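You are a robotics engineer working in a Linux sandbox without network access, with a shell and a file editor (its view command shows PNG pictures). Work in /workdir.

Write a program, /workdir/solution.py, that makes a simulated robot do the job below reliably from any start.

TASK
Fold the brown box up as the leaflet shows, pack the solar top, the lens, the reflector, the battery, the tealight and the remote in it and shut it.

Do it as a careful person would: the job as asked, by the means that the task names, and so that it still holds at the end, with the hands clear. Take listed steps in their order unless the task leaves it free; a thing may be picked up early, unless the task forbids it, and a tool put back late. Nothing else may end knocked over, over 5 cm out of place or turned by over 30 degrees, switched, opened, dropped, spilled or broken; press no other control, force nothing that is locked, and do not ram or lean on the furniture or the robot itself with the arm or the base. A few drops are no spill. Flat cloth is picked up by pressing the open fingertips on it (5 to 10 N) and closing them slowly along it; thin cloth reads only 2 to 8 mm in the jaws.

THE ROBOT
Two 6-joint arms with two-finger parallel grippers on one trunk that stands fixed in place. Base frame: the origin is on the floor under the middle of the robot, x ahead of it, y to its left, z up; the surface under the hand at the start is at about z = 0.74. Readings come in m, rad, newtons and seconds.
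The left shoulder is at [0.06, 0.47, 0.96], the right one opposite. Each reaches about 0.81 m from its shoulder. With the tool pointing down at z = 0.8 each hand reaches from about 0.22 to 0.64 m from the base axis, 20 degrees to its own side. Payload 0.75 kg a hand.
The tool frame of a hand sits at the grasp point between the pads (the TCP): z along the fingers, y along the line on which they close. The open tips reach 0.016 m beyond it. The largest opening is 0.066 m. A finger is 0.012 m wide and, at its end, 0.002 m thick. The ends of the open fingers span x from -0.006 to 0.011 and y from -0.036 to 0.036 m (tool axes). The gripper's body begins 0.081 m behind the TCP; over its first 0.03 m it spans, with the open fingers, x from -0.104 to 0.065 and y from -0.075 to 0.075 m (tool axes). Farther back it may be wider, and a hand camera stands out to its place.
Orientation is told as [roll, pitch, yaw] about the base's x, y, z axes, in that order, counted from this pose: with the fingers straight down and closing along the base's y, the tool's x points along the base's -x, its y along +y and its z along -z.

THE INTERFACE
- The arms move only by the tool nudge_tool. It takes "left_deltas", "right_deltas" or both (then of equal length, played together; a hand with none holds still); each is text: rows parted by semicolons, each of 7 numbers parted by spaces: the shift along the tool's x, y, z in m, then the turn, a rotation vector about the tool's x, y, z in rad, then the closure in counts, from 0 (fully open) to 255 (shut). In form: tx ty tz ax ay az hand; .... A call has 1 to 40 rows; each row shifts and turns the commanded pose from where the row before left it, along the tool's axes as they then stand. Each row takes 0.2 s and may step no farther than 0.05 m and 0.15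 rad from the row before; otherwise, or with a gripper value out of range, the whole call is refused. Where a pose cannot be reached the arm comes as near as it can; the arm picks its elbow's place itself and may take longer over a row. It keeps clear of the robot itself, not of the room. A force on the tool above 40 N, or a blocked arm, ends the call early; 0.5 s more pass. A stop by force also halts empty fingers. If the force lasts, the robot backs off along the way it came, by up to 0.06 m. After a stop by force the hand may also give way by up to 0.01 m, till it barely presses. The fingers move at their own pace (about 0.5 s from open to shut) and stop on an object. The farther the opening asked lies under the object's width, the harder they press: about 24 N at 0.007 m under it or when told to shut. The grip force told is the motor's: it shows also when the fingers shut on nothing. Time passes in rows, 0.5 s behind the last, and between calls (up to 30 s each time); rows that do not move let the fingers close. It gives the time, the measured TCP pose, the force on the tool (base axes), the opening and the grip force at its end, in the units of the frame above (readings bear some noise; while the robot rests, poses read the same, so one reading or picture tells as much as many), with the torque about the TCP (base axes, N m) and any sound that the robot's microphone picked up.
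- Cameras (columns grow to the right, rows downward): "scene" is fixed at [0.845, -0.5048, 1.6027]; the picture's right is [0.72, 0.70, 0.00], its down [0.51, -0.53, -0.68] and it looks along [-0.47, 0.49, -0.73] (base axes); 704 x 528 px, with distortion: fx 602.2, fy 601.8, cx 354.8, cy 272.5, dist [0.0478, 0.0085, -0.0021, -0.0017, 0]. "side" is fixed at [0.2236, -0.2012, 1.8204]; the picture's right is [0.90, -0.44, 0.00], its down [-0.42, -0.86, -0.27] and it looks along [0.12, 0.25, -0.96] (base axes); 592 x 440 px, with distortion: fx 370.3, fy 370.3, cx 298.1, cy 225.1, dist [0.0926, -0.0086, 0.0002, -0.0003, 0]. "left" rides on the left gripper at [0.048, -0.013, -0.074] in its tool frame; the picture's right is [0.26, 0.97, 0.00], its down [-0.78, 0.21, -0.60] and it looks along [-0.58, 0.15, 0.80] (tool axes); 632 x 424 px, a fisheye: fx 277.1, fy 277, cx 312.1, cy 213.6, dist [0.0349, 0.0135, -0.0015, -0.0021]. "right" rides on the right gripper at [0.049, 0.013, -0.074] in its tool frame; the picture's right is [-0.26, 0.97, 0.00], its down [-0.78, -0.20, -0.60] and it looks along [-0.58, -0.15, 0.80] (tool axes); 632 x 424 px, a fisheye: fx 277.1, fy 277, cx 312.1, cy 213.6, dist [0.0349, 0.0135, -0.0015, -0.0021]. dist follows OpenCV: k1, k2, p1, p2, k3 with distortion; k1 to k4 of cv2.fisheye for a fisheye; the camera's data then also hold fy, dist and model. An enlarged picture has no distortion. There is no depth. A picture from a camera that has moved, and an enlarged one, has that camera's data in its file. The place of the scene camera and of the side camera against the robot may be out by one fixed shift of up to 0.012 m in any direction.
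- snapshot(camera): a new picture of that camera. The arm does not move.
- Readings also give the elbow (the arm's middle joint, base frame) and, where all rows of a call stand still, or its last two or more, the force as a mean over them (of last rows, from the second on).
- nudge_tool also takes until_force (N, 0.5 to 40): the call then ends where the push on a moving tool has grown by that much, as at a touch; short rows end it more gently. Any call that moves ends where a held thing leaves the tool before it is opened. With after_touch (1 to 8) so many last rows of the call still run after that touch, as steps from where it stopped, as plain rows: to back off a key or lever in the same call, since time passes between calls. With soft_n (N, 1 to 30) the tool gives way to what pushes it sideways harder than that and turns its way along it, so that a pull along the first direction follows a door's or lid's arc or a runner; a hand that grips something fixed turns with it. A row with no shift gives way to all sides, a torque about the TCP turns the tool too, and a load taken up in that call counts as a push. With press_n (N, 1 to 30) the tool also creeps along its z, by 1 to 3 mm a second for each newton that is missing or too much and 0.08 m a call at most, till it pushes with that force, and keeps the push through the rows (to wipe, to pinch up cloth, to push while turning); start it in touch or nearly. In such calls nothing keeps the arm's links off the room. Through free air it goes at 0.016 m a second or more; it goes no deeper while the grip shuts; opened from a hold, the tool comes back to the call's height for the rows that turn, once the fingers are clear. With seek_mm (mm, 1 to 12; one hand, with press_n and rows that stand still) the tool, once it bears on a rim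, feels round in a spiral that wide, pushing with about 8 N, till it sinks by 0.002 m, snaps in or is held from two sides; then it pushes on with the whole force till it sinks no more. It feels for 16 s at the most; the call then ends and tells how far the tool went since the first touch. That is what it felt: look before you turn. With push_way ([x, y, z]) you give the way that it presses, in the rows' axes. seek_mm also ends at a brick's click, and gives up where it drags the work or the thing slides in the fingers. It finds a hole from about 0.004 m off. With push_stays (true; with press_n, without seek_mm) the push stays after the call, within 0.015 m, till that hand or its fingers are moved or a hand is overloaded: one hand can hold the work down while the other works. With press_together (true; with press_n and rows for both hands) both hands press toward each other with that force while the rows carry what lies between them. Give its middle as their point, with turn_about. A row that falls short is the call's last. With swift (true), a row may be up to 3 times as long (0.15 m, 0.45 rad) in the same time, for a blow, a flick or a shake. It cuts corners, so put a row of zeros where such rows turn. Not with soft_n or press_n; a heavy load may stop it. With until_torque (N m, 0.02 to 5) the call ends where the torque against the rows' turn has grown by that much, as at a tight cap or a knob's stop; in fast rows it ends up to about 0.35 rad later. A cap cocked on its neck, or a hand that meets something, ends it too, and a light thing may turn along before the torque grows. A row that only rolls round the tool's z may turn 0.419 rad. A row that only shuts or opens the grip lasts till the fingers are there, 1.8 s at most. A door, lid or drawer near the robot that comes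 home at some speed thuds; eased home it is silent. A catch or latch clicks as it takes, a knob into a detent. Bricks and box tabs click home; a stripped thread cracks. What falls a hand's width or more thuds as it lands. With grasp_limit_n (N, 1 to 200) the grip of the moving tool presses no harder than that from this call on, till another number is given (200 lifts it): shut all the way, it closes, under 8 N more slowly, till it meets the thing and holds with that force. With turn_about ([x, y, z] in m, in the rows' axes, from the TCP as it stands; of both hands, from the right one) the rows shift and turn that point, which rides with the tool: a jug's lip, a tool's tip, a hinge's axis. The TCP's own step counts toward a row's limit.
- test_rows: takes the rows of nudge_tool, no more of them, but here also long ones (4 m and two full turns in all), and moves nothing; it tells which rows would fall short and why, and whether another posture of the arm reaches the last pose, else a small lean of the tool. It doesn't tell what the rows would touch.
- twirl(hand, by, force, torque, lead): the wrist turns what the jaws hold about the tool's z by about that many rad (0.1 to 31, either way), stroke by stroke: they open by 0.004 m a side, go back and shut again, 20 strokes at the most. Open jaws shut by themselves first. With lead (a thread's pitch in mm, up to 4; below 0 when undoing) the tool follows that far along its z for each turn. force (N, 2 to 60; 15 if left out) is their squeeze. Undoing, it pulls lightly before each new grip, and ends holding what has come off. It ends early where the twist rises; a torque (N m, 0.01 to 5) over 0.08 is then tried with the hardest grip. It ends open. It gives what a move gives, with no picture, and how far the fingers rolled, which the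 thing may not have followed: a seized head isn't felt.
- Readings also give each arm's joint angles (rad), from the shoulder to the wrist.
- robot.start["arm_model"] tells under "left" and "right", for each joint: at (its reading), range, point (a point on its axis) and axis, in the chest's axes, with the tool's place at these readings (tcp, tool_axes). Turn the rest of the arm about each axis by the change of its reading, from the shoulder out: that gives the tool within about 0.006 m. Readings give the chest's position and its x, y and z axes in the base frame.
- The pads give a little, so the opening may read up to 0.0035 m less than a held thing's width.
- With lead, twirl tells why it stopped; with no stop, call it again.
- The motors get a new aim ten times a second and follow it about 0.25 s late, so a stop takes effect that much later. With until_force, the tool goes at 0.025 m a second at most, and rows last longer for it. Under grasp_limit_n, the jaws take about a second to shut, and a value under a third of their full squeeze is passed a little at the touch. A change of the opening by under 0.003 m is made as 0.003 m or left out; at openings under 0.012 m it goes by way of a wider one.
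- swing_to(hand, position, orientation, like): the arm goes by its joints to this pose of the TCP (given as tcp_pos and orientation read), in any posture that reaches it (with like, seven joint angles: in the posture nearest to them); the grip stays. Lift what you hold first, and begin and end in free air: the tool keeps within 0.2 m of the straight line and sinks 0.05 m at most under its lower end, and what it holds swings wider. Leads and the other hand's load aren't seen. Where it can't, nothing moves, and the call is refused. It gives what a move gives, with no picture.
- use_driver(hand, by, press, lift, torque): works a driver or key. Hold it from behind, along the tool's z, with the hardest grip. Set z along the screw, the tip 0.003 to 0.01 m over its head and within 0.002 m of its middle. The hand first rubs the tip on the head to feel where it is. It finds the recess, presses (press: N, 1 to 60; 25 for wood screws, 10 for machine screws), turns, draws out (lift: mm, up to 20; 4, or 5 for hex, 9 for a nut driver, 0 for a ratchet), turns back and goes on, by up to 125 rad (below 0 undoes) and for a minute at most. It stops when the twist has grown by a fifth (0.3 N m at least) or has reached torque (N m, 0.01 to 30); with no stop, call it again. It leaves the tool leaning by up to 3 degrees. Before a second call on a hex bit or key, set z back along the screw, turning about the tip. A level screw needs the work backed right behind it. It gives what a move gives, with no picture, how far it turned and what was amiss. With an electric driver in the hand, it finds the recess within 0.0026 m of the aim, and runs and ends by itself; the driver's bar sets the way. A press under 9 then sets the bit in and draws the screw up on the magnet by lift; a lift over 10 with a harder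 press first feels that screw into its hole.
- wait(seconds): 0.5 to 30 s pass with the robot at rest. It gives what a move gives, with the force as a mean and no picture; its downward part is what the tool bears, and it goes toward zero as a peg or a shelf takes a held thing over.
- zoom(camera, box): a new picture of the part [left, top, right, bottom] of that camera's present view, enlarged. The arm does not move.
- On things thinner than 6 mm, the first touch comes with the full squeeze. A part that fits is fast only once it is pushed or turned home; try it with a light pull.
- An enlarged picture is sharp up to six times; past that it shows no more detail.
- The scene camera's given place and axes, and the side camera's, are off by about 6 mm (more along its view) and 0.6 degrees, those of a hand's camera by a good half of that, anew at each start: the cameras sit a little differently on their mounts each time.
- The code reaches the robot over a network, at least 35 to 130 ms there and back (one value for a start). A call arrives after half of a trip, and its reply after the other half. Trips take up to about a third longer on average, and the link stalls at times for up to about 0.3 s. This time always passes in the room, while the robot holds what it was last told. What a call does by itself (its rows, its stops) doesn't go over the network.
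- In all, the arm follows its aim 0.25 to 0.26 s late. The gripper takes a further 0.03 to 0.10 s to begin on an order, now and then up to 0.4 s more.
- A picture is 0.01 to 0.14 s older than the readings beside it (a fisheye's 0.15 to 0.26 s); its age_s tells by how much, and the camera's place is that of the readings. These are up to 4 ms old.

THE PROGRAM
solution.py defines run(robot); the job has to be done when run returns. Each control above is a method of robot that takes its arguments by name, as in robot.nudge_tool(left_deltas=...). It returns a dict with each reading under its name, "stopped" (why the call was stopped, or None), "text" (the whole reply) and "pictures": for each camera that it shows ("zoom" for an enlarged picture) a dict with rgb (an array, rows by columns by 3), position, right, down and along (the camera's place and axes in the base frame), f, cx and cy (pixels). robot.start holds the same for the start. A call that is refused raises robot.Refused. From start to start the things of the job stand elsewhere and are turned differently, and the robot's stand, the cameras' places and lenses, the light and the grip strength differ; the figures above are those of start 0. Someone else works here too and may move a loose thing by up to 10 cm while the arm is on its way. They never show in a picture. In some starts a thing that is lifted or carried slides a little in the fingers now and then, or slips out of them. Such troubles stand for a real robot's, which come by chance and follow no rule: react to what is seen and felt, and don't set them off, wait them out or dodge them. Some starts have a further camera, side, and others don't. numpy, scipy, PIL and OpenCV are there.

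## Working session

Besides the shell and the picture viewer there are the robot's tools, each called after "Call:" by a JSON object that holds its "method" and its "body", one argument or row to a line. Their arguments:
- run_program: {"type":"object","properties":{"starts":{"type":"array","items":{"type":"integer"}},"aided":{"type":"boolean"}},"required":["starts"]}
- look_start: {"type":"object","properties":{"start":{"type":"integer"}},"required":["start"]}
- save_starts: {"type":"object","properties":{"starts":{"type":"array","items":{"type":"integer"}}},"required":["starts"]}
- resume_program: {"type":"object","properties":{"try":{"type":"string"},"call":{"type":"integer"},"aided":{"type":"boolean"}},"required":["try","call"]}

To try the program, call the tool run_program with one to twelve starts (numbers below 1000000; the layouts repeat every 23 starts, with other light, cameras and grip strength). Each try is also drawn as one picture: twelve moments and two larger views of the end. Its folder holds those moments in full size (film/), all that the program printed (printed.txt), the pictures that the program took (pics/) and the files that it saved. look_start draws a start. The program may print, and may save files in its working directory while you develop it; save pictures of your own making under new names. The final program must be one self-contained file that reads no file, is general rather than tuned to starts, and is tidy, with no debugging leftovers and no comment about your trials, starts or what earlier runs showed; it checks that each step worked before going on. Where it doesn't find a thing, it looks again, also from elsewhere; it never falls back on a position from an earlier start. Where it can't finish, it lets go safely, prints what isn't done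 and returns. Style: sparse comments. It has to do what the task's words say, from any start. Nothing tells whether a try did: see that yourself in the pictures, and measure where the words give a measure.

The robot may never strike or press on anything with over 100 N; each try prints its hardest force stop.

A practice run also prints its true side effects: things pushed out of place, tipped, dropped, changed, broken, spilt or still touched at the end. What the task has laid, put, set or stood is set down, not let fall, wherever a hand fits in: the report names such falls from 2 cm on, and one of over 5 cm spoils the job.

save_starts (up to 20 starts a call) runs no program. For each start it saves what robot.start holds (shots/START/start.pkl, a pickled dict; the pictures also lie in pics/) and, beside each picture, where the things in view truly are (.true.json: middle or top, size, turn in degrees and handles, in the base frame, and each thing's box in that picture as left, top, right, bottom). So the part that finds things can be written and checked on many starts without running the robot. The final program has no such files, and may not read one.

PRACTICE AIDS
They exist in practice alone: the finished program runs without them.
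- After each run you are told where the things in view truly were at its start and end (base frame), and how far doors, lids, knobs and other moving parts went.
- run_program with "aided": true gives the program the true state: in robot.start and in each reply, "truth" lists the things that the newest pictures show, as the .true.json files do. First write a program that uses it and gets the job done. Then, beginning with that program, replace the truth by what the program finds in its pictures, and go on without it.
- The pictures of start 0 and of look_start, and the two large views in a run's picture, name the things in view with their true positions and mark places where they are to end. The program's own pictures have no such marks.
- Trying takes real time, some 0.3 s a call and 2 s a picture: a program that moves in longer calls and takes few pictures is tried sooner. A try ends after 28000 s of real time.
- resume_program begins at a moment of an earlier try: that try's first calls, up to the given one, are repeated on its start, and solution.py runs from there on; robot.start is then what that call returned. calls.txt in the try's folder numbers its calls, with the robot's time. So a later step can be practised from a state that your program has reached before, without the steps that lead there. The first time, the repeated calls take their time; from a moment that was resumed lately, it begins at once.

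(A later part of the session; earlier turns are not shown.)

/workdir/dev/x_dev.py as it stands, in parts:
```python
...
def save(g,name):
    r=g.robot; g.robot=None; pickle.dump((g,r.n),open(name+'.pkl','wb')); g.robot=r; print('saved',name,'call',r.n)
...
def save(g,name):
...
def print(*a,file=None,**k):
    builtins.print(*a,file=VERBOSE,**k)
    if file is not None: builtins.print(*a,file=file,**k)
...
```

Call:
{"method": "run_program", "body": {
  "starts": [181,182,183,184,185,186,187,188,189,190,191,192]
}}

```text
start 181: the program ran to its end; ended at 1705 s after 815 calls; force stops 0; side effects: none; picture: runs/098_start181/film.png
truly, at the start (base frame, m): brown box middle [0.433, -0.095, 0.741], turned 167.0 degrees; solar top middle [0.335, 0.221, 0.75], turned 26.0 degrees; brown box inside top [0.432, -0.097, 0.743], turned 167.0 degrees; lens middle [0.365, 0.314, 0.751], turned 1.0 degrees; reflector middle [0.485, 0.199, 0.752], turned 24.0 degrees; battery middle [0.445, 0.293, 0.748], turned -27.0 degrees; tealight middle [0.559, 0.229, 0.753], turned 34.0 degrees; remote middle [0.471, 0.384, 0.748], turned 10.0 degrees; brown box right side middle [0.309, -0.068, 0.741], turned to 0.0 degrees (shut 90.0, open 0.0); brown box right front ear middle [0.338, 0.062, 0.741], turned to -0.0 degrees (shut 90.0, open 0.0); brown box right back ear middle [0.28, -0.196, 0.741], turned to 0.0 degrees (shut 90.0, open 0.0); stock carton middle [0.485, 0.645, 0.765], turned -91.0 degrees; brown box front wall middle [0.462, 0.034, 0.741], turned to -0.0 degrees (shut 90.0, open 0.0); brown box wall top middle [0.468, 0.062, 0.741], turned to -0.0 degrees (shut 90.0, open 0.0); brown box back wall middle [0.404, -0.224, 0.741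], turned to -0.0 degrees (shut 90.0, open 0.0); brown box inner wall middle [0.474, 0.09, 0.741], turned to 0.0 degrees (shut 90.0, open 0.0)
truly, at the end (base frame, m): brown box middle [0.404, 0.192, 0.741], turned 177.0 degrees; solar top middle [0.441, 0.128, 0.753], turned 8.0 degrees; lens middle [0.362, 0.133, 0.754], turned -17.0 degrees; reflector middle [0.443, 0.185, 0.755], turned 6.0 degrees; battery middle [0.365, 0.192, 0.751], turned -92.0 degrees; tealight middle [0.367, 0.247, 0.756], turned -15.0 degrees; remote middle [0.448, 0.243, 0.751], turned -92.0 degrees; brown box right side middle [0.303, 0.197, 0.767], turned to 90.2 degrees (shut 90.0, open 0.0); brown box right lid wing middle [0.309, 0.193, 0.772], turned to 94.8 degrees (shut 90.0, open 0.0); brown box wall top middle [0.41, 0.295, 0.793], turned to 88.0 degrees (shut 90.0, open 0.0); brown box lid middle [0.404, 0.185, 0.792], turned to 92.5 degrees (shut 90.0, open 0.0); brown box lid flap middle [0.409, 0.287, 0.771], turned to 87.2 degrees (shut 90.0, open 0.0); brown box inner wall middle [0.409, 0.292, 0.768], turned to 91.2 degrees (shut 90.0, open 0.0); brown box front wall middle [0.41, 0.299, 0.767], turned to 89.4 degrees (shut 90.0, open 0.0); brown box right back ear middle [0.326, 0.092, 0.767], turned to 89.5 degrees (shut 90.0, open 0.0); brown box back wall middle [0.399, 0.084, 0.767], turned to 87.6 degrees (shut 90.0, open 0.0)
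truly, parts that move: brown box right side turns from 90 (shut) to 0 (open) degrees: 0 at the start, -0.1 to 160 on the way, 90.2 at the end; brown box right front ear turns from 90 (shut) to 0 (open) degrees: -0 at the start, -75.5 to 158 on the way, 89.6 at the end; brown box right back ear turns from 90 (shut) to 0 (open) degrees: 0 at the start, -75.5 to 157 on the way, 89.5 at the end; brown box front wall turns from 90 (shut) to 0 (open) degrees: -0 at the start, -0.1 to 90.6 on the way, 89.4 at the end; brown box wall top turns from 90 (shut) to 0 (open) degrees: -0 at the start, -0 to 98.5 on the way, 88 at the end; brown box back wall turns from 90 (shut) to 0 (open) degrees: -0 at the start, -3.2 to 90.5 on the way, 87.6 at the end; brown box inner wall turns from 90 (shut) to 0 (open) degrees: 0 at the start, 0 to 110.7 on the way, 91.2 at the end; brown box lid turns from 90 (shut) to 0 (open) degrees: 0 at the start, -5.5 to 92.5 on the way, 92.5 at the end
The box is folded, packed and shut.

start 182: the program ran to its end; ended at 1792 s after 826 calls; force stops 0; side effects: none; picture: runs/098_start182/film.png
truly, at the start (base frame, m): brown box middle [0.412, -0.072, 0.741], turned -167.0 degrees; solar top middle [0.313, 0.221, 0.75], turned 11.0 degrees; brown box inside top [0.413, -0.074, 0.743], turned -167.0 degrees; lens middle [0.338, 0.363, 0.751], turned 26.0 degrees; reflector middle [0.406, 0.254, 0.752], turned 40.0 degrees; battery middle [0.443, 0.38, 0.748], turned 11.0 degrees; tealight middle [0.555, 0.27, 0.753], turned 35.0 degrees; remote middle [0.528, 0.387, 0.748], turned 20.0 degrees; brown box right front ear middle [0.259, 0.029, 0.741], turned to -0.0 degrees (shut 90.0, open 0.0); brown box right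 side middle [0.288, -0.1, 0.741], turned to 0.0 degrees (shut 90.0, open 0.0); brown box front wall middle [0.383, 0.057, 0.741], turned to -0.0 degrees (shut 90.0, open 0.0); brown box wall top middle [0.377, 0.085, 0.741], turned to -0.0 degrees (shut 90.0, open 0.0); brown box inner wall middle [0.371, 0.113, 0.741], turned to 0.0 degrees (shut 90.0, open 0.0); brown box right back ear middle [0.317, -0.228, 0.741], turned to 0.0 degrees (shut 90.0, open 0.0); brown box left front ear middle [0.507, 0.085, 0.741], turned to -0.0 degrees (shut 90.0, open 0.0); brown box left side middle [0.536, -0.044, 0.741], turned to 0.0 degrees (shut 90.0, open 0.0)
truly, at the end (base frame, m): brown box middle [0.406, 0.194, 0.741], turned -180.0 degrees; solar top middle [0.445, 0.132, 0.753], turned 26.0 degrees; brown box inside top [0.406, 0.192, 0.743], turned -180.0 degrees; lens middle [0.364, 0.133, 0.754], turned -34.0 degrees; reflector middle [0.448, 0.192, 0.755], turned -19.0 degrees; battery middle [0.366, 0.195, 0.751], turned -92.0 degrees; tealight middle [0.365, 0.249, 0.756], turned -10.0 degrees; remote middle [0.447, 0.249, 0.751], turned -90.0 degrees; brown box right front ear middle [0.334, 0.297, 0.767], turned to 89.6 degrees (shut 90.0, open 0.0); brown box right side middle [0.305, 0.194, 0.767], turned to 90.3 degrees (shut 90.0, open 0.0); brown box right lid wing middle [0.311, 0.19, 0.771], turned to 94.7 degrees (shut 90.0, open 0.0); brown box wall top middle [0.406, 0.298, 0.793], turned to 90.4 degrees (shut 90.0, open 0.0); brown box lid flap middle [0.406, 0.289, 0.769], turned to 86.7 degrees (shut 90.0, open 0.0); brown box inner wall middle [0.406, 0.294, 0.767], turned to 88.8 degrees (shut 90.0, open 0.0); brown box front wall middle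 [0.406, 0.301, 0.767], turned to 89.4 degrees (shut 90.0, open 0.0); brown box lid middle [0.406, 0.187, 0.791], turned to 93.0 degrees (shut 90.0, open 0.0)
truly, parts that move: brown box right front ear turns from 90 (shut) to 0 (open) degrees: -0 at the start, -69.4 to 157.5 on the way, 89.6 at the end; brown box right side turns from 90 (shut) to 0 (open) degrees: 0 at the start, -0.1 to 158.2 on the way, 90.3 at the end; brown box front wall turns from 90 (shut) to 0 (open) degrees: -0 at the start, -0.1 to 90.6 on the way, 89.4 at the end; brown box wall top turns from 90 (shut) to 0 (open) degrees: -0 at the start, -0 to 98.2 on the way, 90.4 at the end; brown box inner wall turns from 90 (shut) to 0 (open) degrees: 0 at the start, 0 to 110 on the way, 88.8 at the end; brown box right back ear turns from 90 (shut) to 0 (open) degrees: 0 at the start, -69.3 to 156.8 on the way, 89.5 at the end; brown box left front ear turns from 90 (shut) to 0 (open) degrees: -0 at the start, -71.7 to 161.2 on the way, 89.6 at the end; brown box left side turns from 90 (shut) to 0 (open) degrees: 0 at the start, 0 to 158.9 on the way, 90.5 at the end
The box is folded, packed and shut.

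start 183: the program ran to its end; ended at 1770 s after 850 calls; force stops 1, the hardest at 42 N; side effects: none; picture: runs/098_start183/film.png
truly, at the start (base frame, m): brown box middle [0.4, -0.038, 0.741], turned 157.0 degrees; solar top middle [0.334, 0.222, 0.75], turned 29.0 degrees; brown box inside top [0.4, -0.039, 0.743], turned 157.0 degrees; lens middle [0.371, 0.37, 0.751], turned 21.0 degrees; reflector middle [0.466, 0.24, 0.752], turned 1.0 degrees; battery middle [0.459, 0.325, 0.748], turned -17.0 degrees; tealight middle [0.596, 0.247, 0.753], turned 20.0 degrees; remote middle [0.552, 0.358, 0.748], turned -2.0 degrees; brown box right side middle [0.283, 0.012, 0.741], turned to 0.0 degrees (shut 90.0, open 0.0); brown box right front ear middle [0.336, 0.134, 0.741], turned to 0.0 degrees (shut 90.0, open 0.0); brown box right back ear middle [0.232, -0.109, 0.741], turned to 0.0 degrees (shut 90.0, open 0.0); brown box front wall middle [0.452, 0.084, 0.741], turned to -0.0 degrees (shut 90.0, open 0.0); brown box back wall middle [0.348, -0.159, 0.741], turned to -0.0 degrees (shut 90.0, open 0.0); brown box wall top middle [0.464, 0.111, 0.741], turned to -0.0 degrees (shut 90.0, open 0.0); brown box inner wall middle [0.475, 0.137, 0.741], turned to 0.0 degrees (shut 90.0, open 0.0); brown box left side middle [0.517, -0.088, 0.741], turned to 0.0 degrees (shut 90.0, open 0.0)
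truly, at the end (base frame, m): brown box middle [0.4, 0.199, 0.741], turned 176.0 degrees; solar top middle [0.437, 0.138, 0.753], turned 9.0 degrees; brown box inside top [0.4, 0.197, 0.743], turned 176.0 degrees; lens middle [0.358, 0.143, 0.754], turned 2.0 degrees; reflector middle [0.442, 0.19, 0.755], turned -17.0 degrees; battery middle [0.365, 0.204, 0.751], turned -94.0 degrees; tealight middle [0.367, 0.256, 0.756], turned -30.0 degrees; remote middle [0.445, 0.25, 0.751], turned -93.0 degrees; brown box right side middle [0.299, 0.206, 0.767], turned to 89.6 degrees (shut 90.0, open 0.0); brown box right lid wing middle [0.306, 0.202, 0.771], turned to 96.9 degrees (shut 90.0, open 0.0); brown box right front ear middle [0.336, 0.307, 0.767], turned to 89.6 degrees (shut 90.0, open 0.0); brown box wall top middle [0.408, 0.302, 0.792], turned to 93.6 degrees (shut 90.0, open 0.0); brown box lid middle [0.4, 0.192, 0.791], turned to 93.2 degrees (shut 90.0, open 0.0); brown box lid flap middle [0.407, 0.294, 0.769], turned to 86.6 degrees (shut 90.0, open 0.0); brown box inner wall middle [0.407, 0.298, 0.767], turned to 85.6 degrees (shut 90.0, open 0.0); brown box front wall middle [0.408, 0.305, 0.767], turned to 89.5 degrees (shut 90.0, open 0.0)
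truly, parts that move: brown box right side turns from 90 (shut) to 0 (open) degrees: 0 at the start, -0.1 to 149.4 on the way, 89.6 at the end; brown box right front ear turns from 90 (shut) to 0 (open) degrees: 0 at the start, -39.3 to 154.9 on the way, 89.6 at the end; brown box right back ear turns from 90 (shut) to 0 (open) degrees: 0 at the start, -39.2 to 154.4 on the way, 89.4 at the end; brown box front wall turns from 90 (shut) to 0 (open) degrees: -0 at the start, -0.1 to 90.5 on the way, 89.5 at the end; brown box back wall turns from 90 (shut) to 0 (open) degrees: -0 at the start, -3.2 to 90.5 on the way, 87.6 at the end; brown box wall top turns from 90 (shut) to 0 (open) degrees: -0 at the start, -0 to 98.3 on the way, 93.6 at the end; brown box inner wall turns from 90 (shut) to 0 (open) degrees: 0 at the start, 0 to 110.2 on the way, 85.6 at the end; brown box left side turns from 90 (shut) to 0 (open) degrees: 0 at the start, 0 to 157.5 on the way, 90.3 at the end
While shutting the lid: the lid is jammed
The box is folded, packed and shut.

start 184: the program ran to its end; ended at 1692 s after 788 calls; force stops 0; side effects: none; picture: runs/098_start184/film.png
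truly, at the start (base frame, m): brown box middle [0.43, -0.061, 0.741], turned 153.0 degrees; solar top middle [0.338, 0.207, 0.75], turned 3.0 degrees; brown box inside top [0.429, -0.063, 0.743], turned 153.0 degrees; lens middle [0.348, 0.302, 0.751], turned -2.0 degrees; reflector middle [0.427, 0.265, 0.752], turned -17.0 degrees; battery middle [0.442, 0.379, 0.748], turned 27.0 degrees; tealight middle [0.549, 0.189, 0.753], turned -6.0 degrees; remote middle [0.527, 0.342, 0.748], turned 18.0 degrees; brown box right side middle [0.317, -0.003, 0.741], turned to 0.0 degrees (shut 90.0, open 0.0); brown box right back ear middle [0.256, -0.12, 0.741], turned to 0.0 degrees (shut 90.0, open 0.0); brown box right front ear middle [0.378, 0.115, 0.741], turned to -0.0 degrees (shut 90.0, open 0.0); brown box back wall middle [0.369, -0.179, 0.741], turned to -0.0 degrees (shut 90.0, open 0.0); brown box front wall middle [0.491, 0.056, 0.741], turned to -0.0 degrees (shut 90.0, open 0.0); brown box wall top middle [0.504, 0.082, 0.741], turned to -0.0 degrees (shut 90.0, open 0.0); brown box inner wall middle [0.517, 0.107, 0.741], turned to 0.0 degrees (shut 90.0, open 0.0); brown box right lid wing middle [0.205, -0.24, 0.741], turned to 0.0 degrees (shut 90.0, open 0.0)
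truly, at the end (base frame, m): brown box middle [0.41, 0.202, 0.741], turned 178.0 degrees; solar top middle [0.451, 0.139, 0.753], turned -14.0 degrees; brown box inside top [0.41, 0.2, 0.743], turned 178.0 degrees; lens middle [0.368, 0.141, 0.754], turned -1.0 degrees; reflector middle [0.45, 0.189, 0.755], turned -34.0 degrees; battery middle [0.37, 0.201, 0.751], turned 87.0 degrees; tealight middle [0.375, 0.255, 0.756], turned -52.0 degrees; remote middle [0.453, 0.252, 0.751], turned -93.0 degrees; brown box right front ear middle [0.341, 0.307, 0.767], turned to 89.6 degrees (shut 90.0, open 0.0); brown box right side middle [0.309, 0.205, 0.767], turned to 90.1 degrees (shut 90.0, open 0.0); brown box right lid wing middle [0.316, 0.201, 0.772], turned to 97.2 degrees (shut 90.0, open 0.0); brown box wall top middle [0.413, 0.305, 0.793], turned to 88.4 degrees (shut 90.0, open 0.0); brown box lid flap middle [0.413, 0.297, 0.77], turned to 87.0 degrees (shut 90.0, open 0.0); brown box inner wall middle [0.413, 0.301, 0.768], turned to 90.8 degrees (shut 90.0, open 0.0); brown box front wall middle [0.414, 0.309, 0.767], turned to 89.4 degrees (shut 90.0, open 0.0); brown box lid middle [0.41, 0.195, 0.792], turned to 92.8 degrees (shut 90.0, open 0.0)
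truly, parts that move: brown box right side turns from 90 (shut) to 0 (open) degrees: 0 at the start, 0 to 158.1 on the way, 90.1 at the end; brown box right back ear turns from 90 (shut) to 0 (open) degrees: 0 at the start, -69.5 to 156.1 on the way, 89.5 at the end; brown box right front ear turns from 90 (shut) to 0 (open) degrees: -0 at the start, -69.5 to 156.1 on the way, 89.6 at the end; brown box back wall turns from 90 (shut) to 0 (open) degrees: -0 at the start, -3.2 to 90.5 on the way, 87.6 at the end; brown box front wall turns from 90 (shut) to 0 (open) degrees: -0 at the start, -0.1 to 90.5 on the way, 89.4 at the end; brown box wall top turns from 90 (shut) to 0 (open) degrees: -0 at the start, -0 to 98.4 on the way, 88.4 at the end; brown box inner wall turns from 90 (shut) to 0 (open) degrees: 0 at the start, 0 to 109.1 on the way, 90.8 at the end; brown box right lid wing turns from 90 (shut) to 0 (open) degrees: 0 at the start, 0 to 171 on the way, 97.2 at the end
The box is folded, packed and shut.

start 185: the program ran to its end; ended at 1764 s after 859 calls; force stops 0; side effects: none; picture: runs/098_start185/film.png
truly, at the start (base frame, m): brown box middle [0.404, -0.033, 0.741], turned 162.0 degrees; solar top middle [0.32, 0.233, 0.75], turned -7.0 degrees; brown box inside top [0.403, -0.035, 0.743], turned 162.0 degrees; lens middle [0.318, 0.318, 0.751], turned 26.0 degrees; reflector middle [0.452, 0.25, 0.752], turned 11.0 degrees; battery middle [0.46, 0.328, 0.748], turned 43.0 degrees; tealight middle [0.58, 0.251, 0.753], turned 3.0 degrees; remote middle [0.56, 0.304, 0.748], turned 3.0 degrees; brown box right side middle [0.283, 0.007, 0.741], turned to 0.0 degrees (shut 90.0, open 0.0); brown box right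 back ear middle [0.242, -0.118, 0.741], turned to 0.0 degrees (shut 90.0, open 0.0); brown box right front ear middle [0.325, 0.132, 0.741], turned to -0.0 degrees (shut 90.0, open 0.0); brown box back wall middle [0.362, -0.159, 0.741], turned to -0.0 degrees (shut 90.0, open 0.0); brown box front wall middle [0.445, 0.092, 0.741], turned to -0.0 degrees (shut 90.0, open 0.0); brown box wall top middle [0.454, 0.12, 0.741], turned to -0.0 degrees (shut 90.0, open 0.0); brown box inner wall middle [0.463, 0.147, 0.741], turned to 0.0 degrees (shut 90.0, open 0.0); brown box left side middle [0.525, -0.073, 0.741], turned to 0.0 degrees (shut 90.0, open 0.0)
truly, at the end (base frame, m): brown box middle [0.407, 0.199, 0.741], turned 180.0 degrees; solar top middle [0.446, 0.137, 0.753], turned -22.0 degrees; brown box inside top [0.407, 0.197, 0.743], turned 180.0 degrees; lens middle [0.364, 0.135, 0.754], turned 25.0 degrees; reflector middle [0.449, 0.192, 0.755], turned -4.0 degrees; battery middle [0.369, 0.199, 0.751], turned 90.0 degrees; tealight middle [0.366, 0.25, 0.756], turned -28.0 degrees; remote middle [0.449, 0.256, 0.751], turned -91.0 degrees; brown box right front ear middle [0.335, 0.303, 0.767], turned to 89.6 degrees (shut 90.0, open 0.0); brown box right side middle [0.305, 0.2, 0.767], turned to 89.7 degrees (shut 90.0, open 0.0); brown box right lid wing middle [0.31, 0.196, 0.771], turned to 91.8 degrees (shut 90.0, open 0.0); brown box wall top middle [0.408, 0.302, 0.793], turned to 86.7 degrees (shut 90.0, open 0.0); brown box lid flap middle [0.407, 0.294, 0.77], turned to 86.8 degrees (shut 90.0, open 0.0); brown box inner wall middle [0.407, 0.299, 0.768], turned to 92.5 degrees (shut 90.0, open 0.0); brown box front wall middle [0.408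, 0.306, 0.767], turned to 89.4 degrees (shut 90.0, open 0.0); brown box lid middle [0.407, 0.192, 0.792], turned to 92.9 degrees (shut 90.0, open 0.0)
truly, parts that move: brown box right side turns from 90 (shut) to 0 (open) degrees: 0 at the start, -0.1 to 151.5 on the way, 89.7 at the end; brown box right back ear turns from 90 (shut) to 0 (open) degrees: 0 at the start, -47.2 to 154.4 on the way, 89.5 at the end; brown box right front ear turns from 90 (shut) to 0 (open) degrees: -0 at the start, -47.2 to 156.4 on the way, 89.6 at the end; brown box back wall turns from 90 (shut) to 0 (open) degrees: -0 at the start, -3.1 to 90.5 on the way, 87.6 at the end; brown box front wall turns from 90 (shut) to 0 (open) degrees: -0 at the start, -0.1 to 90.5 on the way, 89.4 at the end; brown box wall top turns from 90 (shut) to 0 (open) degrees: -0 at the start, -0 to 98.4 on the way, 86.7 at the end; brown box inner wall turns from 90 (shut) to 0 (open) degrees: 0 at the start, 0 to 110.4 on the way, 92.5 at the end; brown box left side turns from 90 (shut) to 0 (open) degrees: 0 at the start, 0 to 151.3 on the way, 90.2 at the end
The box is folded, packed and shut.

start 186: the program ran to its end; ended at 1779 s after 847 calls; force stops 0; side effects: none; picture: runs/098_start186/film.png
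truly, at the start (base frame, m): brown box middle [0.413, -0.043, 0.741], turned 154.0 degrees; solar top middle [0.316, 0.235, 0.75], turned -12.0 degrees; brown box inside top [0.412, -0.044, 0.743], turned 154.0 degrees; lens middle [0.386, 0.327, 0.751], turned -12.0 degrees; reflector middle [0.482, 0.218, 0.752], turned -16.0 degrees; battery middle [0.477, 0.318, 0.748], turned 11.0 degrees; tealight middle [0.582, 0.234, 0.753], turned 1.0 degrees; remote middle [0.608, 0.325, 0.748], turned 36.0 degrees; brown box right side middle [0.298, 0.013, 0.741], turned to 0.0 degrees (shut 90.0, open 0.0); brown box right back ear middle [0.241, -0.106, 0.741], turned to 0.0 degrees (shut 90.0, open 0.0); brown box back wall middle [0.355, -0.162, 0.741], turned to -0.0 degrees (shut 90.0, open 0.0); stock carton middle [0.485, 0.645, 0.765], turned -91.0 degrees; brown box right front ear middle [0.356, 0.132, 0.741], turned to -0.0 degrees (shut 90.0, open 0.0); brown box right lid wing middle [0.192, -0.228, 0.741], turned to 0.0 degrees (shut 90.0, open 0.0); brown box front wall middle [0.47, 0.076, 0.741], turned to -0.0 degrees (shut 90.0, open 0.0); brown box lid middle [0.3, -0.276, 0.741], turned to 0.0 degrees (shut 90.0, open 0.0)
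truly, at the end (base frame, m): brown box middle [0.408, 0.198, 0.741], turned 177.0 degrees; solar top middle [0.444, 0.132, 0.753], turned -15.0 degrees; brown box inside top [0.408, 0.196, 0.743], turned 177.0 degrees; lens middle [0.368, 0.14, 0.754], turned -30.0 degrees; reflector middle [0.446, 0.189, 0.755], turned -34.0 degrees; battery middle [0.368, 0.202, 0.751], turned -95.0 degrees; tealight middle [0.376, 0.257, 0.756], turned -40.0 degrees; remote middle [0.451, 0.25, 0.751], turned -93.0 degrees; brown box right side middle [0.307, 0.204, 0.767], turned to 90.4 degrees (shut 90.0, open 0.0); brown box right lid wing middle [0.314, 0.199, 0.772], turned to 97.5 degrees (shut 90.0, open 0.0); brown box right front ear middle [0.343, 0.305, 0.767], turned to 89.6 degrees (shut 90.0, open 0.0); brown box wall top middle [0.415, 0.301, 0.793], turned to 87.7 degrees (shut 90.0, open 0.0); brown box lid flap middle [0.414, 0.293, 0.77], turned to 86.9 degrees (shut 90.0, open 0.0); brown box lid middle [0.408, 0.19, 0.792], turned to 92.8 degrees (shut 90.0, open 0.0); brown box inner wall middle [0.414, 0.297, 0.768], turned to 91.5 degrees (shut 90.0, open 0.0); brown box front wall middle [0.415, 0.304, 0.767], turned to 89.4 degrees (shut 90.0, open 0.0)
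truly, parts that move: brown box right side turns from 90 (shut) to 0 (open) degrees: 0 at the start, 0 to 153.3 on the way, 90.4 at the end; brown box right back ear turns from 90 (shut) to 0 (open) degrees: 0 at the start, -53.9 to 154.7 on the way, 89.5 at the end; brown box back wall turns from 90 (shut) to 0 (open) degrees: -0 at the start, -3.1 to 90.5 on the way, 87.6 at the end; brown box right front ear turns from 90 (shut) to 0 (open) degrees: -0 at the start, -54 to 155.9 on the way, 89.6 at the end; brown box right lid wing turns from 90 (shut) to 0 (open) degrees: 0 at the start, 0 to 172 on the way, 97.5 at the end; brown box front wall turns from 90 (shut) to 0 (open) degrees: -0 at the start, -0.1 to 90.6 on the way, 89.4 at the end; brown box lid turns from 90 (shut) to 0 (open) degrees: 0 at the start, -4.8 to 92.8 on the way, 92.8 at the end; brown box left lid wing turns from 90 (shut) to 0 (open) degrees: 0 at the start, 0 to 172 on the way, 97.1 at the end
The box is folded, packed and shut.

start 187: the program ran to its end; ended at 1685 s after 762 calls; force stops 0; side effects: none; picture: runs/098_start187/film.png
truly, at the start (base frame, m): brown box middle [0.403, -0.064, 0.741], turned -177.0 degrees; solar top middle [0.312, 0.228, 0.75], turned -22.0 degrees; brown box inside top [0.403, -0.066, 0.743], turned -177.0 degrees; lens middle [0.35, 0.311, 0.751], turned 19.0 degrees; reflector middle [0.471, 0.265, 0.752], turned -4.0 degrees; battery middle [0.436, 0.352, 0.748], turned -3.0 degrees; tealight middle [0.536, 0.235, 0.753], turned -18.0 degrees; remote middle [0.564, 0.397, 0.748], turned 53.0 degrees; brown box right front ear middle [0.27, 0.062, 0.741], turned to -0.0 degrees (shut 90.0, open 0.0); brown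 box right side middle [0.276, -0.071, 0.741], turned to 0.0 degrees (shut 90.0, open 0.0); brown box front wall middle [0.397, 0.068, 0.741], turned to -0.0 degrees (shut 90.0, open 0.0); brown box wall top middle [0.395, 0.097, 0.741], turned to -0.0 degrees (shut 90.0, open 0.0); brown box inner wall middle [0.394, 0.125, 0.741], turned to 0.0 degrees (shut 90.0, open 0.0); brown box right back ear middle [0.283, -0.202, 0.741], turned to 0.0 degrees (shut 90.0, open 0.0); brown box left front ear middle [0.524, 0.074, 0.741], turned to -0.0 degrees (shut 90.0, open 0.0); brown box back wall middle [0.41, -0.196, 0.741], turned to -0.0 degrees (shut 90.0, open 0.0)
truly, at the end (base frame, m): brown box middle [0.405, 0.197, 0.741], turned -179.0 degrees; solar top middle [0.445, 0.135, 0.753], turned -22.0 degrees; brown box inside top [0.405, 0.196, 0.743], turned -179.0 degrees; lens middle [0.368, 0.132, 0.754], turned 20.0 degrees; reflector middle [0.444, 0.188, 0.755], turned -19.0 degrees; battery middle [0.362, 0.194, 0.751], turned -89.0 degrees; tealight middle [0.362, 0.249, 0.756], turned -62.0 degrees; remote middle [0.443, 0.25, 0.751], turned -89.0 degrees; brown box right front ear middle [0.331, 0.299, 0.767], turned to 89.6 degrees (shut 90.0, open 0.0); brown box right side middle [0.303, 0.195, 0.767], turned to 89.9 degrees (shut 90.0, open 0.0); brown box right lid wing middle [0.311, 0.192, 0.772], turned to 97.7 degrees (shut 90.0, open 0.0); brown box wall top middle [0.403, 0.301, 0.793], turned to 88.2 degrees (shut 90.0, open 0.0); brown box lid flap middle [0.403, 0.292, 0.771], turned to 87.3 degrees (shut 90.0, open 0.0); brown box inner wall middle [0.403, 0.297, 0.768], turned to 91.0 degrees (shut 90.0, open 0.0); brown box front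 wall middle [0.403, 0.304, 0.767], turned to 89.4 degrees (shut 90.0, open 0.0); brown box lid middle [0.405, 0.19, 0.793], turned to 92.4 degrees (shut 90.0, open 0.0)
truly, parts that move: brown box right front ear turns from 90 (shut) to 0 (open) degrees: -0 at the start, -52.8 to 155.7 on the way, 89.6 at the end; brown box right side turns from 90 (shut) to 0 (open) degrees: 0 at the start, 0 to 152.9 on the way, 89.9 at the end; brown box front wall turns from 90 (shut) to 0 (open) degrees: -0 at the start, -0.1 to 90.5 on the way, 89.4 at the end; brown box wall top turns from 90 (shut) to 0 (open) degrees: -0 at the start, -0 to 98.5 on the way, 88.2 at the end; brown box inner wall turns from 90 (shut) to 0 (open) degrees: 0 at the start, 0 to 110.1 on the way, 91 at the end; brown box right back ear turns from 90 (shut) to 0 (open) degrees: 0 at the start, -52.7 to 155.7 on the way, 89.5 at the end; brown box left front ear turns from 90 (shut) to 0 (open) degrees: -0 at the start, -69.8 to 158.2 on the way, 89.6 at the end; brown box back wall turns from 90 (shut) to 0 (open) degrees: -0 at the start, -3.1 to 90.5 on the way, 87.6 at the end
The box is folded, packed and shut.

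start 188: the program ran to its end; ended at 1773 s after 873 calls; force stops 0; side effects: none; picture: runs/098_start188/film.png
truly, at the start (base frame, m): brown box middle [0.381, -0.029, 0.741], turned 173.0 degrees; solar top middle [0.349, 0.234, 0.75], turned -2.0 degrees; brown box inside top [0.381, -0.031, 0.743], turned 173.0 degrees; lens middle [0.334, 0.333, 0.751], turned 40.0 degrees; reflector middle [0.468, 0.237, 0.752], turned -1.0 degrees; battery middle [0.45, 0.347, 0.748], turned -2.0 degrees; tealight middle [0.568, 0.197, 0.753], turned 24.0 degrees; remote middle [0.603, 0.297, 0.748], turned 49.0 degrees; brown box right side middle [0.255, -0.013, 0.741], turned to 0.0 degrees (shut 90.0, open 0.0); brown box back wall middle [0.364, -0.161, 0.741], turned to -0.0 degrees (shut 90.0, open 0.0); brown box front wall middle [0.398, 0.102, 0.741], turned to -0.0 degrees (shut 90.0, open 0.0); brown box right back ear middle [0.238, -0.144, 0.741], turned to 0.0 degrees (shut 90.0, open 0.0); brown box left side middle [0.507, -0.045, 0.741], turned to 0.0 degrees (shut 90.0, open 0.0); brown box right front ear middle [0.272, 0.118, 0.741], turned to -0.0 degrees (shut 90.0, open 0.0); brown box wall top middle [0.401, 0.131, 0.741], turned to -0.0 degrees (shut 90.0, open 0.0); brown box left back ear middle [0.49, -0.176, 0.741], turned to 0.0 degrees (shut 90.0, open 0.0)
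truly, at the end (base frame, m): brown box middle [0.405, 0.202, 0.741], turned 179.0 degrees; solar top middle [0.443, 0.14, 0.753], turned -29.0 degrees; brown box inside top [0.405, 0.2, 0.743], turned 179.0 degrees; lens middle [0.362, 0.141, 0.754], turned 25.0 degrees; reflector middle [0.444, 0.195, 0.755], turned -17.0 degrees; battery middle [0.364, 0.202, 0.751], turned -92.0 degrees; tealight middle [0.367, 0.257, 0.756], turned -22.0 degrees; remote middle [0.444, 0.255, 0.751], turned -91.0 degrees; brown box right front ear middle [0.334, 0.307, 0.767], turned to 89.6 degrees (shut 90.0, open 0.0); brown box right side middle [0.303, 0.204, 0.767], turned to 90.3 degrees (shut 90.0, open 0.0); brown box right lid wing middle [0.31, 0.2, 0.771], turned to 96.0 degrees (shut 90.0, open 0.0); brown box wall top middle [0.406, 0.306, 0.793], turned to 89.2 degrees (shut 90.0, open 0.0); brown box lid flap middle [0.406, 0.297, 0.768], turned to 86.5 degrees (shut 90.0, open 0.0); brown box inner wall middle [0.406, 0.302, 0.768], turned to 90.0 degrees (shut 90.0, open 0.0); brown box front wall middle [0.406, 0.309, 0.767], turned to 89.4 degrees (shut 90.0, open 0.0); brown box lid middle [0.405, 0.195, 0.791], turned to 93.3 degrees (shut 90.0, open 0.0)
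truly, parts that move: brown box right side turns from 90 (shut) to 0 (open) degrees: 0 at the start, -0.1 to 154.9 on the way, 90.3 at the end; brown box back wall turns from 90 (shut) to 0 (open) degrees: -0 at the start, -3.1 to 90.5 on the way, 87.6 at the end; brown box front wall turns from 90 (shut) to 0 (open) degrees: -0 at the start, -0.1 to 90.6 on the way, 89.4 at the end; brown box right back ear turns from 90 (shut) to 0 (open) degrees: 0 at the start, -58.8 to 155.1 on the way, 89.5 at the end; brown box left side turns from 90 (shut) to 0 (open) degrees: 0 at the start, 0 to 158.7 on the way, 90.2 at the end; brown box right front ear turns from 90 (shut) to 0 (open) degrees: -0 at the start, -58.8 to 158.1 on the way, 89.6 at the end; brown box wall top turns from 90 (shut) to 0 (open) degrees: -0 at the start, -0 to 98.2 on the way, 89.2 at the end; brown box left back ear turns from 90 (shut) to 0 (open) degrees: 0 at the start, -71.2 to 155.3 on the way, 89.5 at the end
The box is folded, packed and shut.

start 189: the program ran to its end; ended at 1840 s after 884 calls; force stops 1, the hardest at 40 N; side effects: none; picture: runs/098_start189/film.png
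truly, at the start (base frame, m): brown box middle [0.388, -0.116, 0.741], turned 167.0 degrees; solar top middle [0.323, 0.207, 0.75], turned 24.0 degrees; brown box inside top [0.388, -0.118, 0.743], turned 167.0 degrees; lens middle [0.356, 0.328, 0.751], turned -28.0 degrees; reflector middle [0.426, 0.242, 0.752], turned 21.0 degrees; battery middle [0.451, 0.31, 0.748], turned 18.0 degrees; tealight middle [0.53, 0.269, 0.753], turned 23.0 degrees; remote middle [0.484, 0.376, 0.748], turned 19.0 degrees; brown box front wall middle [0.418, 0.013, 0.741], turned to -0.0 degrees (shut 90.0, open 0.0); brown box right side middle [0.264, -0.088, 0.741], turned to 0.0 degrees (shut 90.0, open 0.0); brown box right front ear middle [0.294, 0.041, 0.741], turned to -0.0 degrees (shut 90.0, open 0.0); brown box wall top middle [0.424, 0.041, 0.741], turned to -0.0 degrees (shut 90.0, open 0.0); brown box inner wall middle [0.431, 0.068, 0.741], turned to 0.0 degrees (shut 90.0, open 0.0); brown box left side middle [0.512, -0.145, 0.741], turned to 0.0 degrees (shut 90.0, open 0.0); brown box left front ear middle [0.542, -0.016, 0.741], turned to -0.0 degrees (shut 90.0, open 0.0); brown box back wall middle [0.358, -0.245, 0.741], turned to -0.0 degrees (shut 90.0, open 0.0)
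truly, at the end (base frame, m): brown box middle [0.407, 0.192, 0.741], turned 175.0 degrees; solar top middle [0.442, 0.13, 0.753], turned 20.0 degrees; brown box inside top [0.406, 0.191, 0.743], turned 175.0 degrees; lens middle [0.36, 0.137, 0.754], turned -47.0 degrees; reflector middle [0.445, 0.186, 0.755], turned -30.0 degrees; battery middle [0.37, 0.199, 0.751], turned 84.0 degrees; tealight middle [0.374, 0.25, 0.756], turned -27.0 degrees; remote middle [0.452, 0.245, 0.751], turned 84.0 degrees; brown box right side middle [0.306, 0.202, 0.767], turned to 90.1 degrees (shut 90.0, open 0.0); brown box right lid wing middle [0.312, 0.197, 0.772], turned to 97.4 degrees (shut 90.0, open 0.0); brown box right front ear middle [0.344, 0.302, 0.767], turned to 89.6 degrees (shut 90.0, open 0.0); brown box wall top middle [0.416, 0.296, 0.793], turned to 86.4 degrees (shut 90.0, open 0.0); brown box lid middle [0.406, 0.185, 0.793], turned to 92.4 degrees (shut 90.0, open 0.0); brown box lid flap middle [0.415, 0.287, 0.772], turned to 87.3 degrees (shut 90.0, open 0.0); brown box inner wall middle [0.415, 0.292, 0.768], turned to 92.8 degrees (shut 90.0, open 0.0); brown box front wall middle [0.416, 0.299, 0.767], turned to 89.5 degrees (shut 90.0, open 0.0)
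truly, parts that move: brown box front wall turns from 90 (shut) to 0 (open) degrees: -0 at the start, -0.1 to 90.6 on the way, 89.5 at the end; brown box right side turns from 90 (shut) to 0 (open) degrees: 0 at the start, 0 to 157.5 on the way, 90.1 at the end; brown box right front ear turns from 90 (shut) to 0 (open) degrees: -0 at the start, -67.5 to 154.2 on the way, 89.6 at the end; brown box wall top turns from 90 (shut) to 0 (open) degrees: -0 at the start, -0 to 98.3 on the way, 86.4 at the end; brown box inner wall turns from 90 (shut) to 0 (open) degrees: 0 at the start, 0 to 109.2 on the way, 92.8 at the end; brown box left side turns from 90 (shut) to 0 (open) degrees: 0 at the start, 0 to 158.1 on the way, 90.2 at the end; brown box left front ear turns from 90 (shut) to 0 (open) degrees: -0 at the start, -69.2 to 158.9 on the way, 89.6 at the end; brown box back wall turns from 90 (shut) to 0 (open) degrees: -0 at the start, -3.2 to 90.5 on the way, 87.6 at the end
The box is folded, packed and shut.

start 190: the program ran to its end; ended at 1744 s after 816 calls; force stops 0; side effects: none; picture: runs/098_start190/film.png
truly, at the start (base frame, m): brown box middle [0.434, -0.053, 0.741], turned -154.0 degrees; solar top middle [0.353, 0.225, 0.75], turned 29.0 degrees; brown box inside top [0.435, -0.054, 0.743], turned -154.0 degrees; lens middle [0.348, 0.354, 0.751], turned 23.0 degrees; reflector middle [0.466, 0.218, 0.752], turned 12.0 degrees; battery middle [0.453, 0.402, 0.748], turned 21.0 degrees; tealight middle [0.535, 0.268, 0.753], turned -5.0 degrees; remote middle [0.545, 0.345, 0.748], turned 27.0 degrees; brown box right front ear middle [0.262, 0.01, 0.741], turned to -0.0 degrees (shut 90.0, open 0.0);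 brown box right side middle [0.32, -0.109, 0.741], turned to 0.0 degrees (shut 90.0, open 0.0); brown box front wall middle [0.376, 0.066, 0.741], turned to -0.0 degrees (shut 90.0, open 0.0); brown box wall top middle [0.364, 0.092, 0.741], turned to -0.0 degrees (shut 90.0, open 0.0); brown box inner wall middle [0.351, 0.118, 0.741], turned to 0.0 degrees (shut 90.0, open 0.0); brown box right back ear middle [0.378, -0.227, 0.741], turned to 0.0 degrees (shut 90.0, open 0.0); brown box left front ear middle [0.49, 0.122, 0.741], turned to -0.0 degrees (shut 90.0, open 0.0); brown box back wall middle [0.493, -0.171, 0.741], turned to -0.0 degrees (shut 90.0, open 0.0)
truly, at the end (base frame, m): brown box middle [0.407, 0.198, 0.741], turned 179.0 degrees; solar top middle [0.447, 0.138, 0.753], turned 27.0 degrees; brown box inside top [0.407, 0.197, 0.743], turned 179.0 degrees; lens middle [0.366, 0.14, 0.754], turned -23.0 degrees; reflector middle [0.448, 0.19, 0.755], turned -2.0 degrees; battery middle [0.368, 0.199, 0.751], turned -94.0 degrees; tealight middle [0.368, 0.252, 0.756], turned -52.0 degrees; remote middle [0.448, 0.251, 0.751], turned -92.0 degrees; brown box right side middle [0.305, 0.2, 0.767], turned to 90.0 degrees (shut 90.0, open 0.0); brown box right front ear middle [0.336, 0.303, 0.767], turned to 89.6 degrees (shut 90.0, open 0.0); brown box right lid wing middle [0.313, 0.196, 0.771], turned to 98.3 degrees (shut 90.0, open 0.0); brown box wall top middle [0.408, 0.302, 0.793], turned to 89.7 degrees (shut 90.0, open 0.0); brown box lid flap middle [0.408, 0.294, 0.769], turned to 86.8 degrees (shut 90.0, open 0.0); brown box lid middle [0.407, 0.191, 0.792], turned to 92.9 degrees (shut 90.0, open 0.0); brown box inner wall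 middle [0.408, 0.298, 0.767], turned to 89.5 degrees (shut 90.0, open 0.0); brown box front wall middle [0.409, 0.305, 0.767], turned to 89.4 degrees (shut 90.0, open 0.0)
truly, parts that move: brown box right front ear turns from 90 (shut) to 0 (open) degrees: -0 at the start, -59.4 to 157.1 on the way, 89.6 at the end; brown box right side turns from 90 (shut) to 0 (open) degrees: 0 at the start, -0.1 to 155.1 on the way, 90 at the end; brown box front wall turns from 90 (shut) to 0 (open) degrees: -0 at the start, -0.1 to 90.6 on the way, 89.4 at the end; brown box wall top turns from 90 (shut) to 0 (open) degrees: -0 at the start, -0 to 98.2 on the way, 89.7 at the end; brown box inner wall turns from 90 (shut) to 0 (open) degrees: 0 at the start, 0 to 110.1 on the way, 89.5 at the end; brown box right back ear turns from 90 (shut) to 0 (open) degrees: 0 at the start, -59.4 to 155.1 on the way, 89.5 at the end; brown box left front ear turns from 90 (shut) to 0 (open) degrees: -0 at the start, -25.7 to 152.9 on the way, 89.6 at the end; brown box back wall turns from 90 (shut) to 0 (open) degrees: -0 at the start, -3.1 to 90.5 on the way, 87.6 at the end
The box is folded, packed and shut.

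start 191: the program ran to its end; ended at 1707 s after 798 calls; force stops 0; side effects: none; picture: runs/098_start191/film.png
truly, at the start (base frame, m): brown box middle [0.462, -0.051, 0.741], turned -179.0 degrees; solar top middle [0.328, 0.237, 0.75], turned 12.0 degrees; brown box inside top [0.462, -0.053, 0.743], turned -179.0 degrees; lens middle [0.311, 0.319, 0.751], turned 13.0 degrees; reflector middle [0.423, 0.219, 0.752], turned 0.0 degrees; battery middle [0.46, 0.361, 0.748], turned 7.0 degrees; tealight middle [0.532, 0.234, 0.753], turned 45.0 degrees; remote middle [0.632, 0.242, 0.748], turned 14.0 degrees; brown box inner wall middle [0.458, 0.138, 0.741], turned to 0.0 degrees (shut 90.0, open 0.0); brown box right side middle [0.335, -0.054, 0.741], turned to 0.0 degrees (shut 90.0, open 0.0); brown box right front ear middle [0.332, 0.079, 0.741], turned to -0.0 degrees (shut 90.0, open 0.0); brown box wall top middle [0.459, 0.11, 0.741], turned to -0.0 degrees (shut 90.0, open 0.0); brown box front wall middle [0.459, 0.081, 0.741], turned to -0.0 degrees (shut 90.0, open 0.0); brown box right back ear middle [0.337, -0.185, 0.741], turned to 0.0 degrees (shut 90.0, open 0.0); stock carton middle [0.485, 0.645, 0.765], turned -91.0 degrees; brown box back wall middle [0.464, -0.184, 0.741], turned to -0.0 degrees (shut 90.0, open 0.0)
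truly, at the end (base frame, m): brown box middle [0.42, 0.196, 0.741], turned 178.0 degrees; solar top middle [0.459, 0.133, 0.753], turned 9.0 degrees; brown box inside top [0.42, 0.194, 0.743], turned 178.0 degrees; reflector middle [0.46, 0.186, 0.755], turned -47.0 degrees; battery middle [0.382, 0.196, 0.751], turned -93.0 degrees; remote middle [0.464, 0.249, 0.751], turned -93.0 degrees; brown box right lid wing middle [0.325, 0.196, 0.773], turned to 96.0 degrees (shut 90.0, open 0.0); brown box right front ear middle [0.352, 0.302, 0.767], turned to 89.6 degrees (shut 90.0, open 0.0); brown box right side middle [0.319, 0.2, 0.767], turned to 89.9 degrees (shut 90.0, open 0.0); brown box wall top middle [0.424, 0.3, 0.793], turned to 86.5 degrees (shut 90.0, open 0.0); brown box lid flap middle [0.424, 0.291, 0.773], turned to 87.6 degrees (shut 90.0, open 0.0); brown box lid middle [0.42, 0.189, 0.793], turned to 92.0 degrees (shut 90.0, open 0.0); brown box inner wall middle [0.424, 0.296, 0.768], turned to 92.7 degrees (shut 90.0, open 0.0); brown box front wall middle [0.424, 0.303, 0.767], turned to 89.5 degrees (shut 90.0, open 0.0); brown box right back ear middle [0.344, 0.095, 0.767], turned to 89.5 degrees (shut 90.0, open 0.0); brown box left front ear middle [0.496, 0.297, 0.767], turned to 89.6 degrees (shut 90.0, open 0.0)
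truly, parts that move: brown box inner wall turns from 90 (shut) to 0 (open) degrees: 0 at the start, 0 to 111.1 on the way, 92.7 at the end; brown box right side turns from 90 (shut) to 0 (open) degrees: 0 at the start, 0 to 157.5 on the way, 89.9 at the end; brown box right front ear turns from 90 (shut) to 0 (open) degrees: -0 at the start, -67.2 to 154.7 on the way, 89.6 at the end; brown box wall top turns from 90 (shut) to 0 (open) degrees: -0 at the start, -0 to 98.4 on the way, 86.5 at the end; brown box front wall turns from 90 (shut) to 0 (open) degrees: -0 at the start, -0.1 to 90.5 on the way, 89.5 at the end; brown box right back ear turns from 90 (shut) to 0 (open) degrees: 0 at the start, -67.2 to 155.2 on the way, 89.5 at the end; brown box back wall turns from 90 (shut) to 0 (open) degrees: -0 at the start, -3.1 to 90.5 on the way, 87.5 at the end; brown box right lid wing turns from 90 (shut) to 0 (open) degrees: 0 at the start, 0 to 170.4 on the way, 96 at the end
The box is folded, packed and shut.

start 192: the program ran to its end; ended at 1728 s after 807 calls; force stops 0; side effects: none; picture: runs/098_start192/film.png
truly, at the start (base frame, m): brown box middle [0.41, -0.03, 0.741], turned 165.0 degrees; solar top middle [0.28, 0.269, 0.75], turned -10.0 degrees; brown box inside top [0.409, -0.031, 0.743], turned 165.0 degrees; lens middle [0.265, 0.374, 0.751], turned -22.0 degrees; reflector middle [0.406, 0.276, 0.752], turned -12.0 degrees; battery middle [0.393, 0.367, 0.748], turned -7.0 degrees; tealight middle [0.562, 0.226, 0.753], turned -6.0 degrees; remote middle [0.5, 0.35, 0.748], turned -16.0 degrees; brown box right side middle [0.287, 0.004, 0.741], turned to 0.0 degrees (shut 90.0, open 0.0); brown box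 right front ear middle [0.322, 0.132, 0.741], turned to -0.0 degrees (shut 90.0, open 0.0); brown box right back ear middle [0.252, -0.123, 0.741], turned to 0.0 degrees (shut 90.0, open 0.0); brown box front wall middle [0.445, 0.098, 0.741], turned to -0.0 degrees (shut 90.0, open 0.0); brown box wall top middle [0.452, 0.126, 0.741], turned to -0.0 degrees (shut 90.0, open 0.0); brown box inner wall middle [0.46, 0.153, 0.741], turned to 0.0 degrees (shut 90.0, open 0.0); brown box back wall middle [0.374, -0.157, 0.741], turned to -0.0 degrees (shut 90.0, open 0.0); stock carton middle [0.435, 0.695, 0.765], turned -91.0 degrees
truly, at the end (base frame, m): brown box middle [0.395, 0.206, 0.741], turned 177.0 degrees; solar top middle [0.432, 0.142, 0.753], turned -13.0 degrees; brown box inside top [0.395, 0.204, 0.743], turned 177.0 degrees; lens middle [0.353, 0.148, 0.754], turned -100.0 degrees; reflector middle [0.437, 0.198, 0.755], turned -30.0 degrees; battery middle [0.356, 0.208, 0.751], turned -92.0 degrees; tealight middle [0.36, 0.26, 0.756], turned -53.0 degrees; remote middle [0.44, 0.256, 0.751], turned -93.0 degrees; brown box right side middle [0.294, 0.211, 0.767], turned to 90.1 degrees (shut 90.0, open 0.0); brown box right front ear middle [0.328, 0.313, 0.767], turned to 89.6 degrees (shut 90.0, open 0.0); brown box right lid wing middle [0.3, 0.207, 0.772], turned to 97.1 degrees (shut 90.0, open 0.0); brown box wall top middle [0.4, 0.31, 0.793], turned to 88.5 degrees (shut 90.0, open 0.0); brown box lid flap middle [0.4, 0.301, 0.77], turned to 86.9 degrees (shut 90.0, open 0.0); brown box inner wall middle [0.4, 0.306, 0.768], turned to 90.7 degrees (shut 90.0, open 0.0); brown box lid middle [0.395, 0.199, 0.792], turned to 92.8 degrees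 (shut 90.0, open 0.0); brown box front wall middle [0.4, 0.313, 0.767], turned to 89.4 degrees (shut 90.0, open 0.0)
truly, parts that move: brown box right side turns from 90 (shut) to 0 (open) degrees: 0 at the start, 0 to 152.5 on the way, 90.1 at the end; brown box right front ear turns from 90 (shut) to 0 (open) degrees: -0 at the start, -50.8 to 155.1 on the way, 89.6 at the end; brown box right back ear turns from 90 (shut) to 0 (open) degrees: 0 at the start, -50.7 to 153.3 on the way, 89.5 at the end; brown box front wall turns from 90 (shut) to 0 (open) degrees: -0 at the start, -0.1 to 90.6 on the way, 89.4 at the end; brown box wall top turns from 90 (shut) to 0 (open) degrees: -0 at the start, -0 to 98.4 on the way, 88.5 at the end; brown box inner wall turns from 90 (shut) to 0 (open) degrees: 0 at the start, 0 to 109.2 on the way, 90.7 at the end; brown box back wall turns from 90 (shut) to 0 (open) degrees: -0 at the start, -3.1 to 90.5 on the way, 87.6 at the end; brown box lid turns from 90 (shut) to 0 (open) degrees: 0 at the start, -5.1 to 92.8 on the way, 92.8 at the end
The box is folded, packed and shut.
```

```bash
cd /workdir; ls runs/098_start191/film; cat /tmp/packstat.py | head -40; python3 - <<'E'
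from PIL import Image, ImageDraw
import glob
W=Image.new('RGB',(4*352,3*264))
for i,s in enumerate(range(181,193)):
    f=sorted(glob.glob(f'runs/098_start{s}/film/*'))
    im=Image.open(f'runs/098_start{s}/film.png').convert('RGB')
    c=im.crop((53,600,587,1000)).resize((352,264))
    fs=[x for x in f if x.endswith(('png','jpg'))]
    if i==0: print(fs)
    im2=Image.open(fs[-1]).convert('RGB')
    w,h=im2.size
    c=im2.resize((352,264))
    ImageDraw.Draw(c).text((4,4),str(s),fill=(255,0,0))
    W.paste(c,((i%4)*352,(i//4)*264))
W.save('/tmp/ends098.png')
E
```

```text
00_0s.png
01_55s.png
02_97s.png
03_167s.png
04_268s.png
05_374s.png
06_587s.png
07_776s.png
08_955s.png
09_1184s.png
10_1399s.png
11_1707s.png
import glob,re,os,sys
for d in sorted(glob.glob('runs/0[789][0-9]_start*')):
    n=int(os.path.basename(d)[:3])
    if n not in (70,72,74,76,77,80,81,82,86,87,92,93,94,95): continue
    ps=sorted(glob.glob(d+'/pics/*.png'))
    L=[int(os.path.basename(p).split('_')[0]) for p in ps if p.endswith('left.png')]
    R={int(os.path.basename(p).split('_')[0]) for p in ps if p.endswith('right.png')}
    solo=[i for i in sorted(L) if i>150 and i+1 not in R]
    pairs=[i for i in L if solo and solo[0]<i<solo[-1] and i+1 in R]
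    print(os.path.basename(d)[:3]+':'+d.split('start')[1], len(solo), ('S%d'%len(pairs)) if pairs else '', end=' | ')
['runs/098_start181/film/00_0s.png', 'runs/098_start181/film/01_52s.png', 'runs/098_start181/film/02_107s.png', 'runs/098_start181/film/03_162s.png', 'runs/098_start181/film/04_263s.png', 'runs/098_start181/film/05_365s.png', 'runs/098_start181/film/06_582s.png', 'runs/098_start181/film/07_810s.png', 'runs/098_start181/film/08_1008s.png', 'runs/098_start181/film/09_1181s.png', 'runs/098_start181/film/10_1464s.png', 'runs/098_start181/film/11_1705s.png']
```

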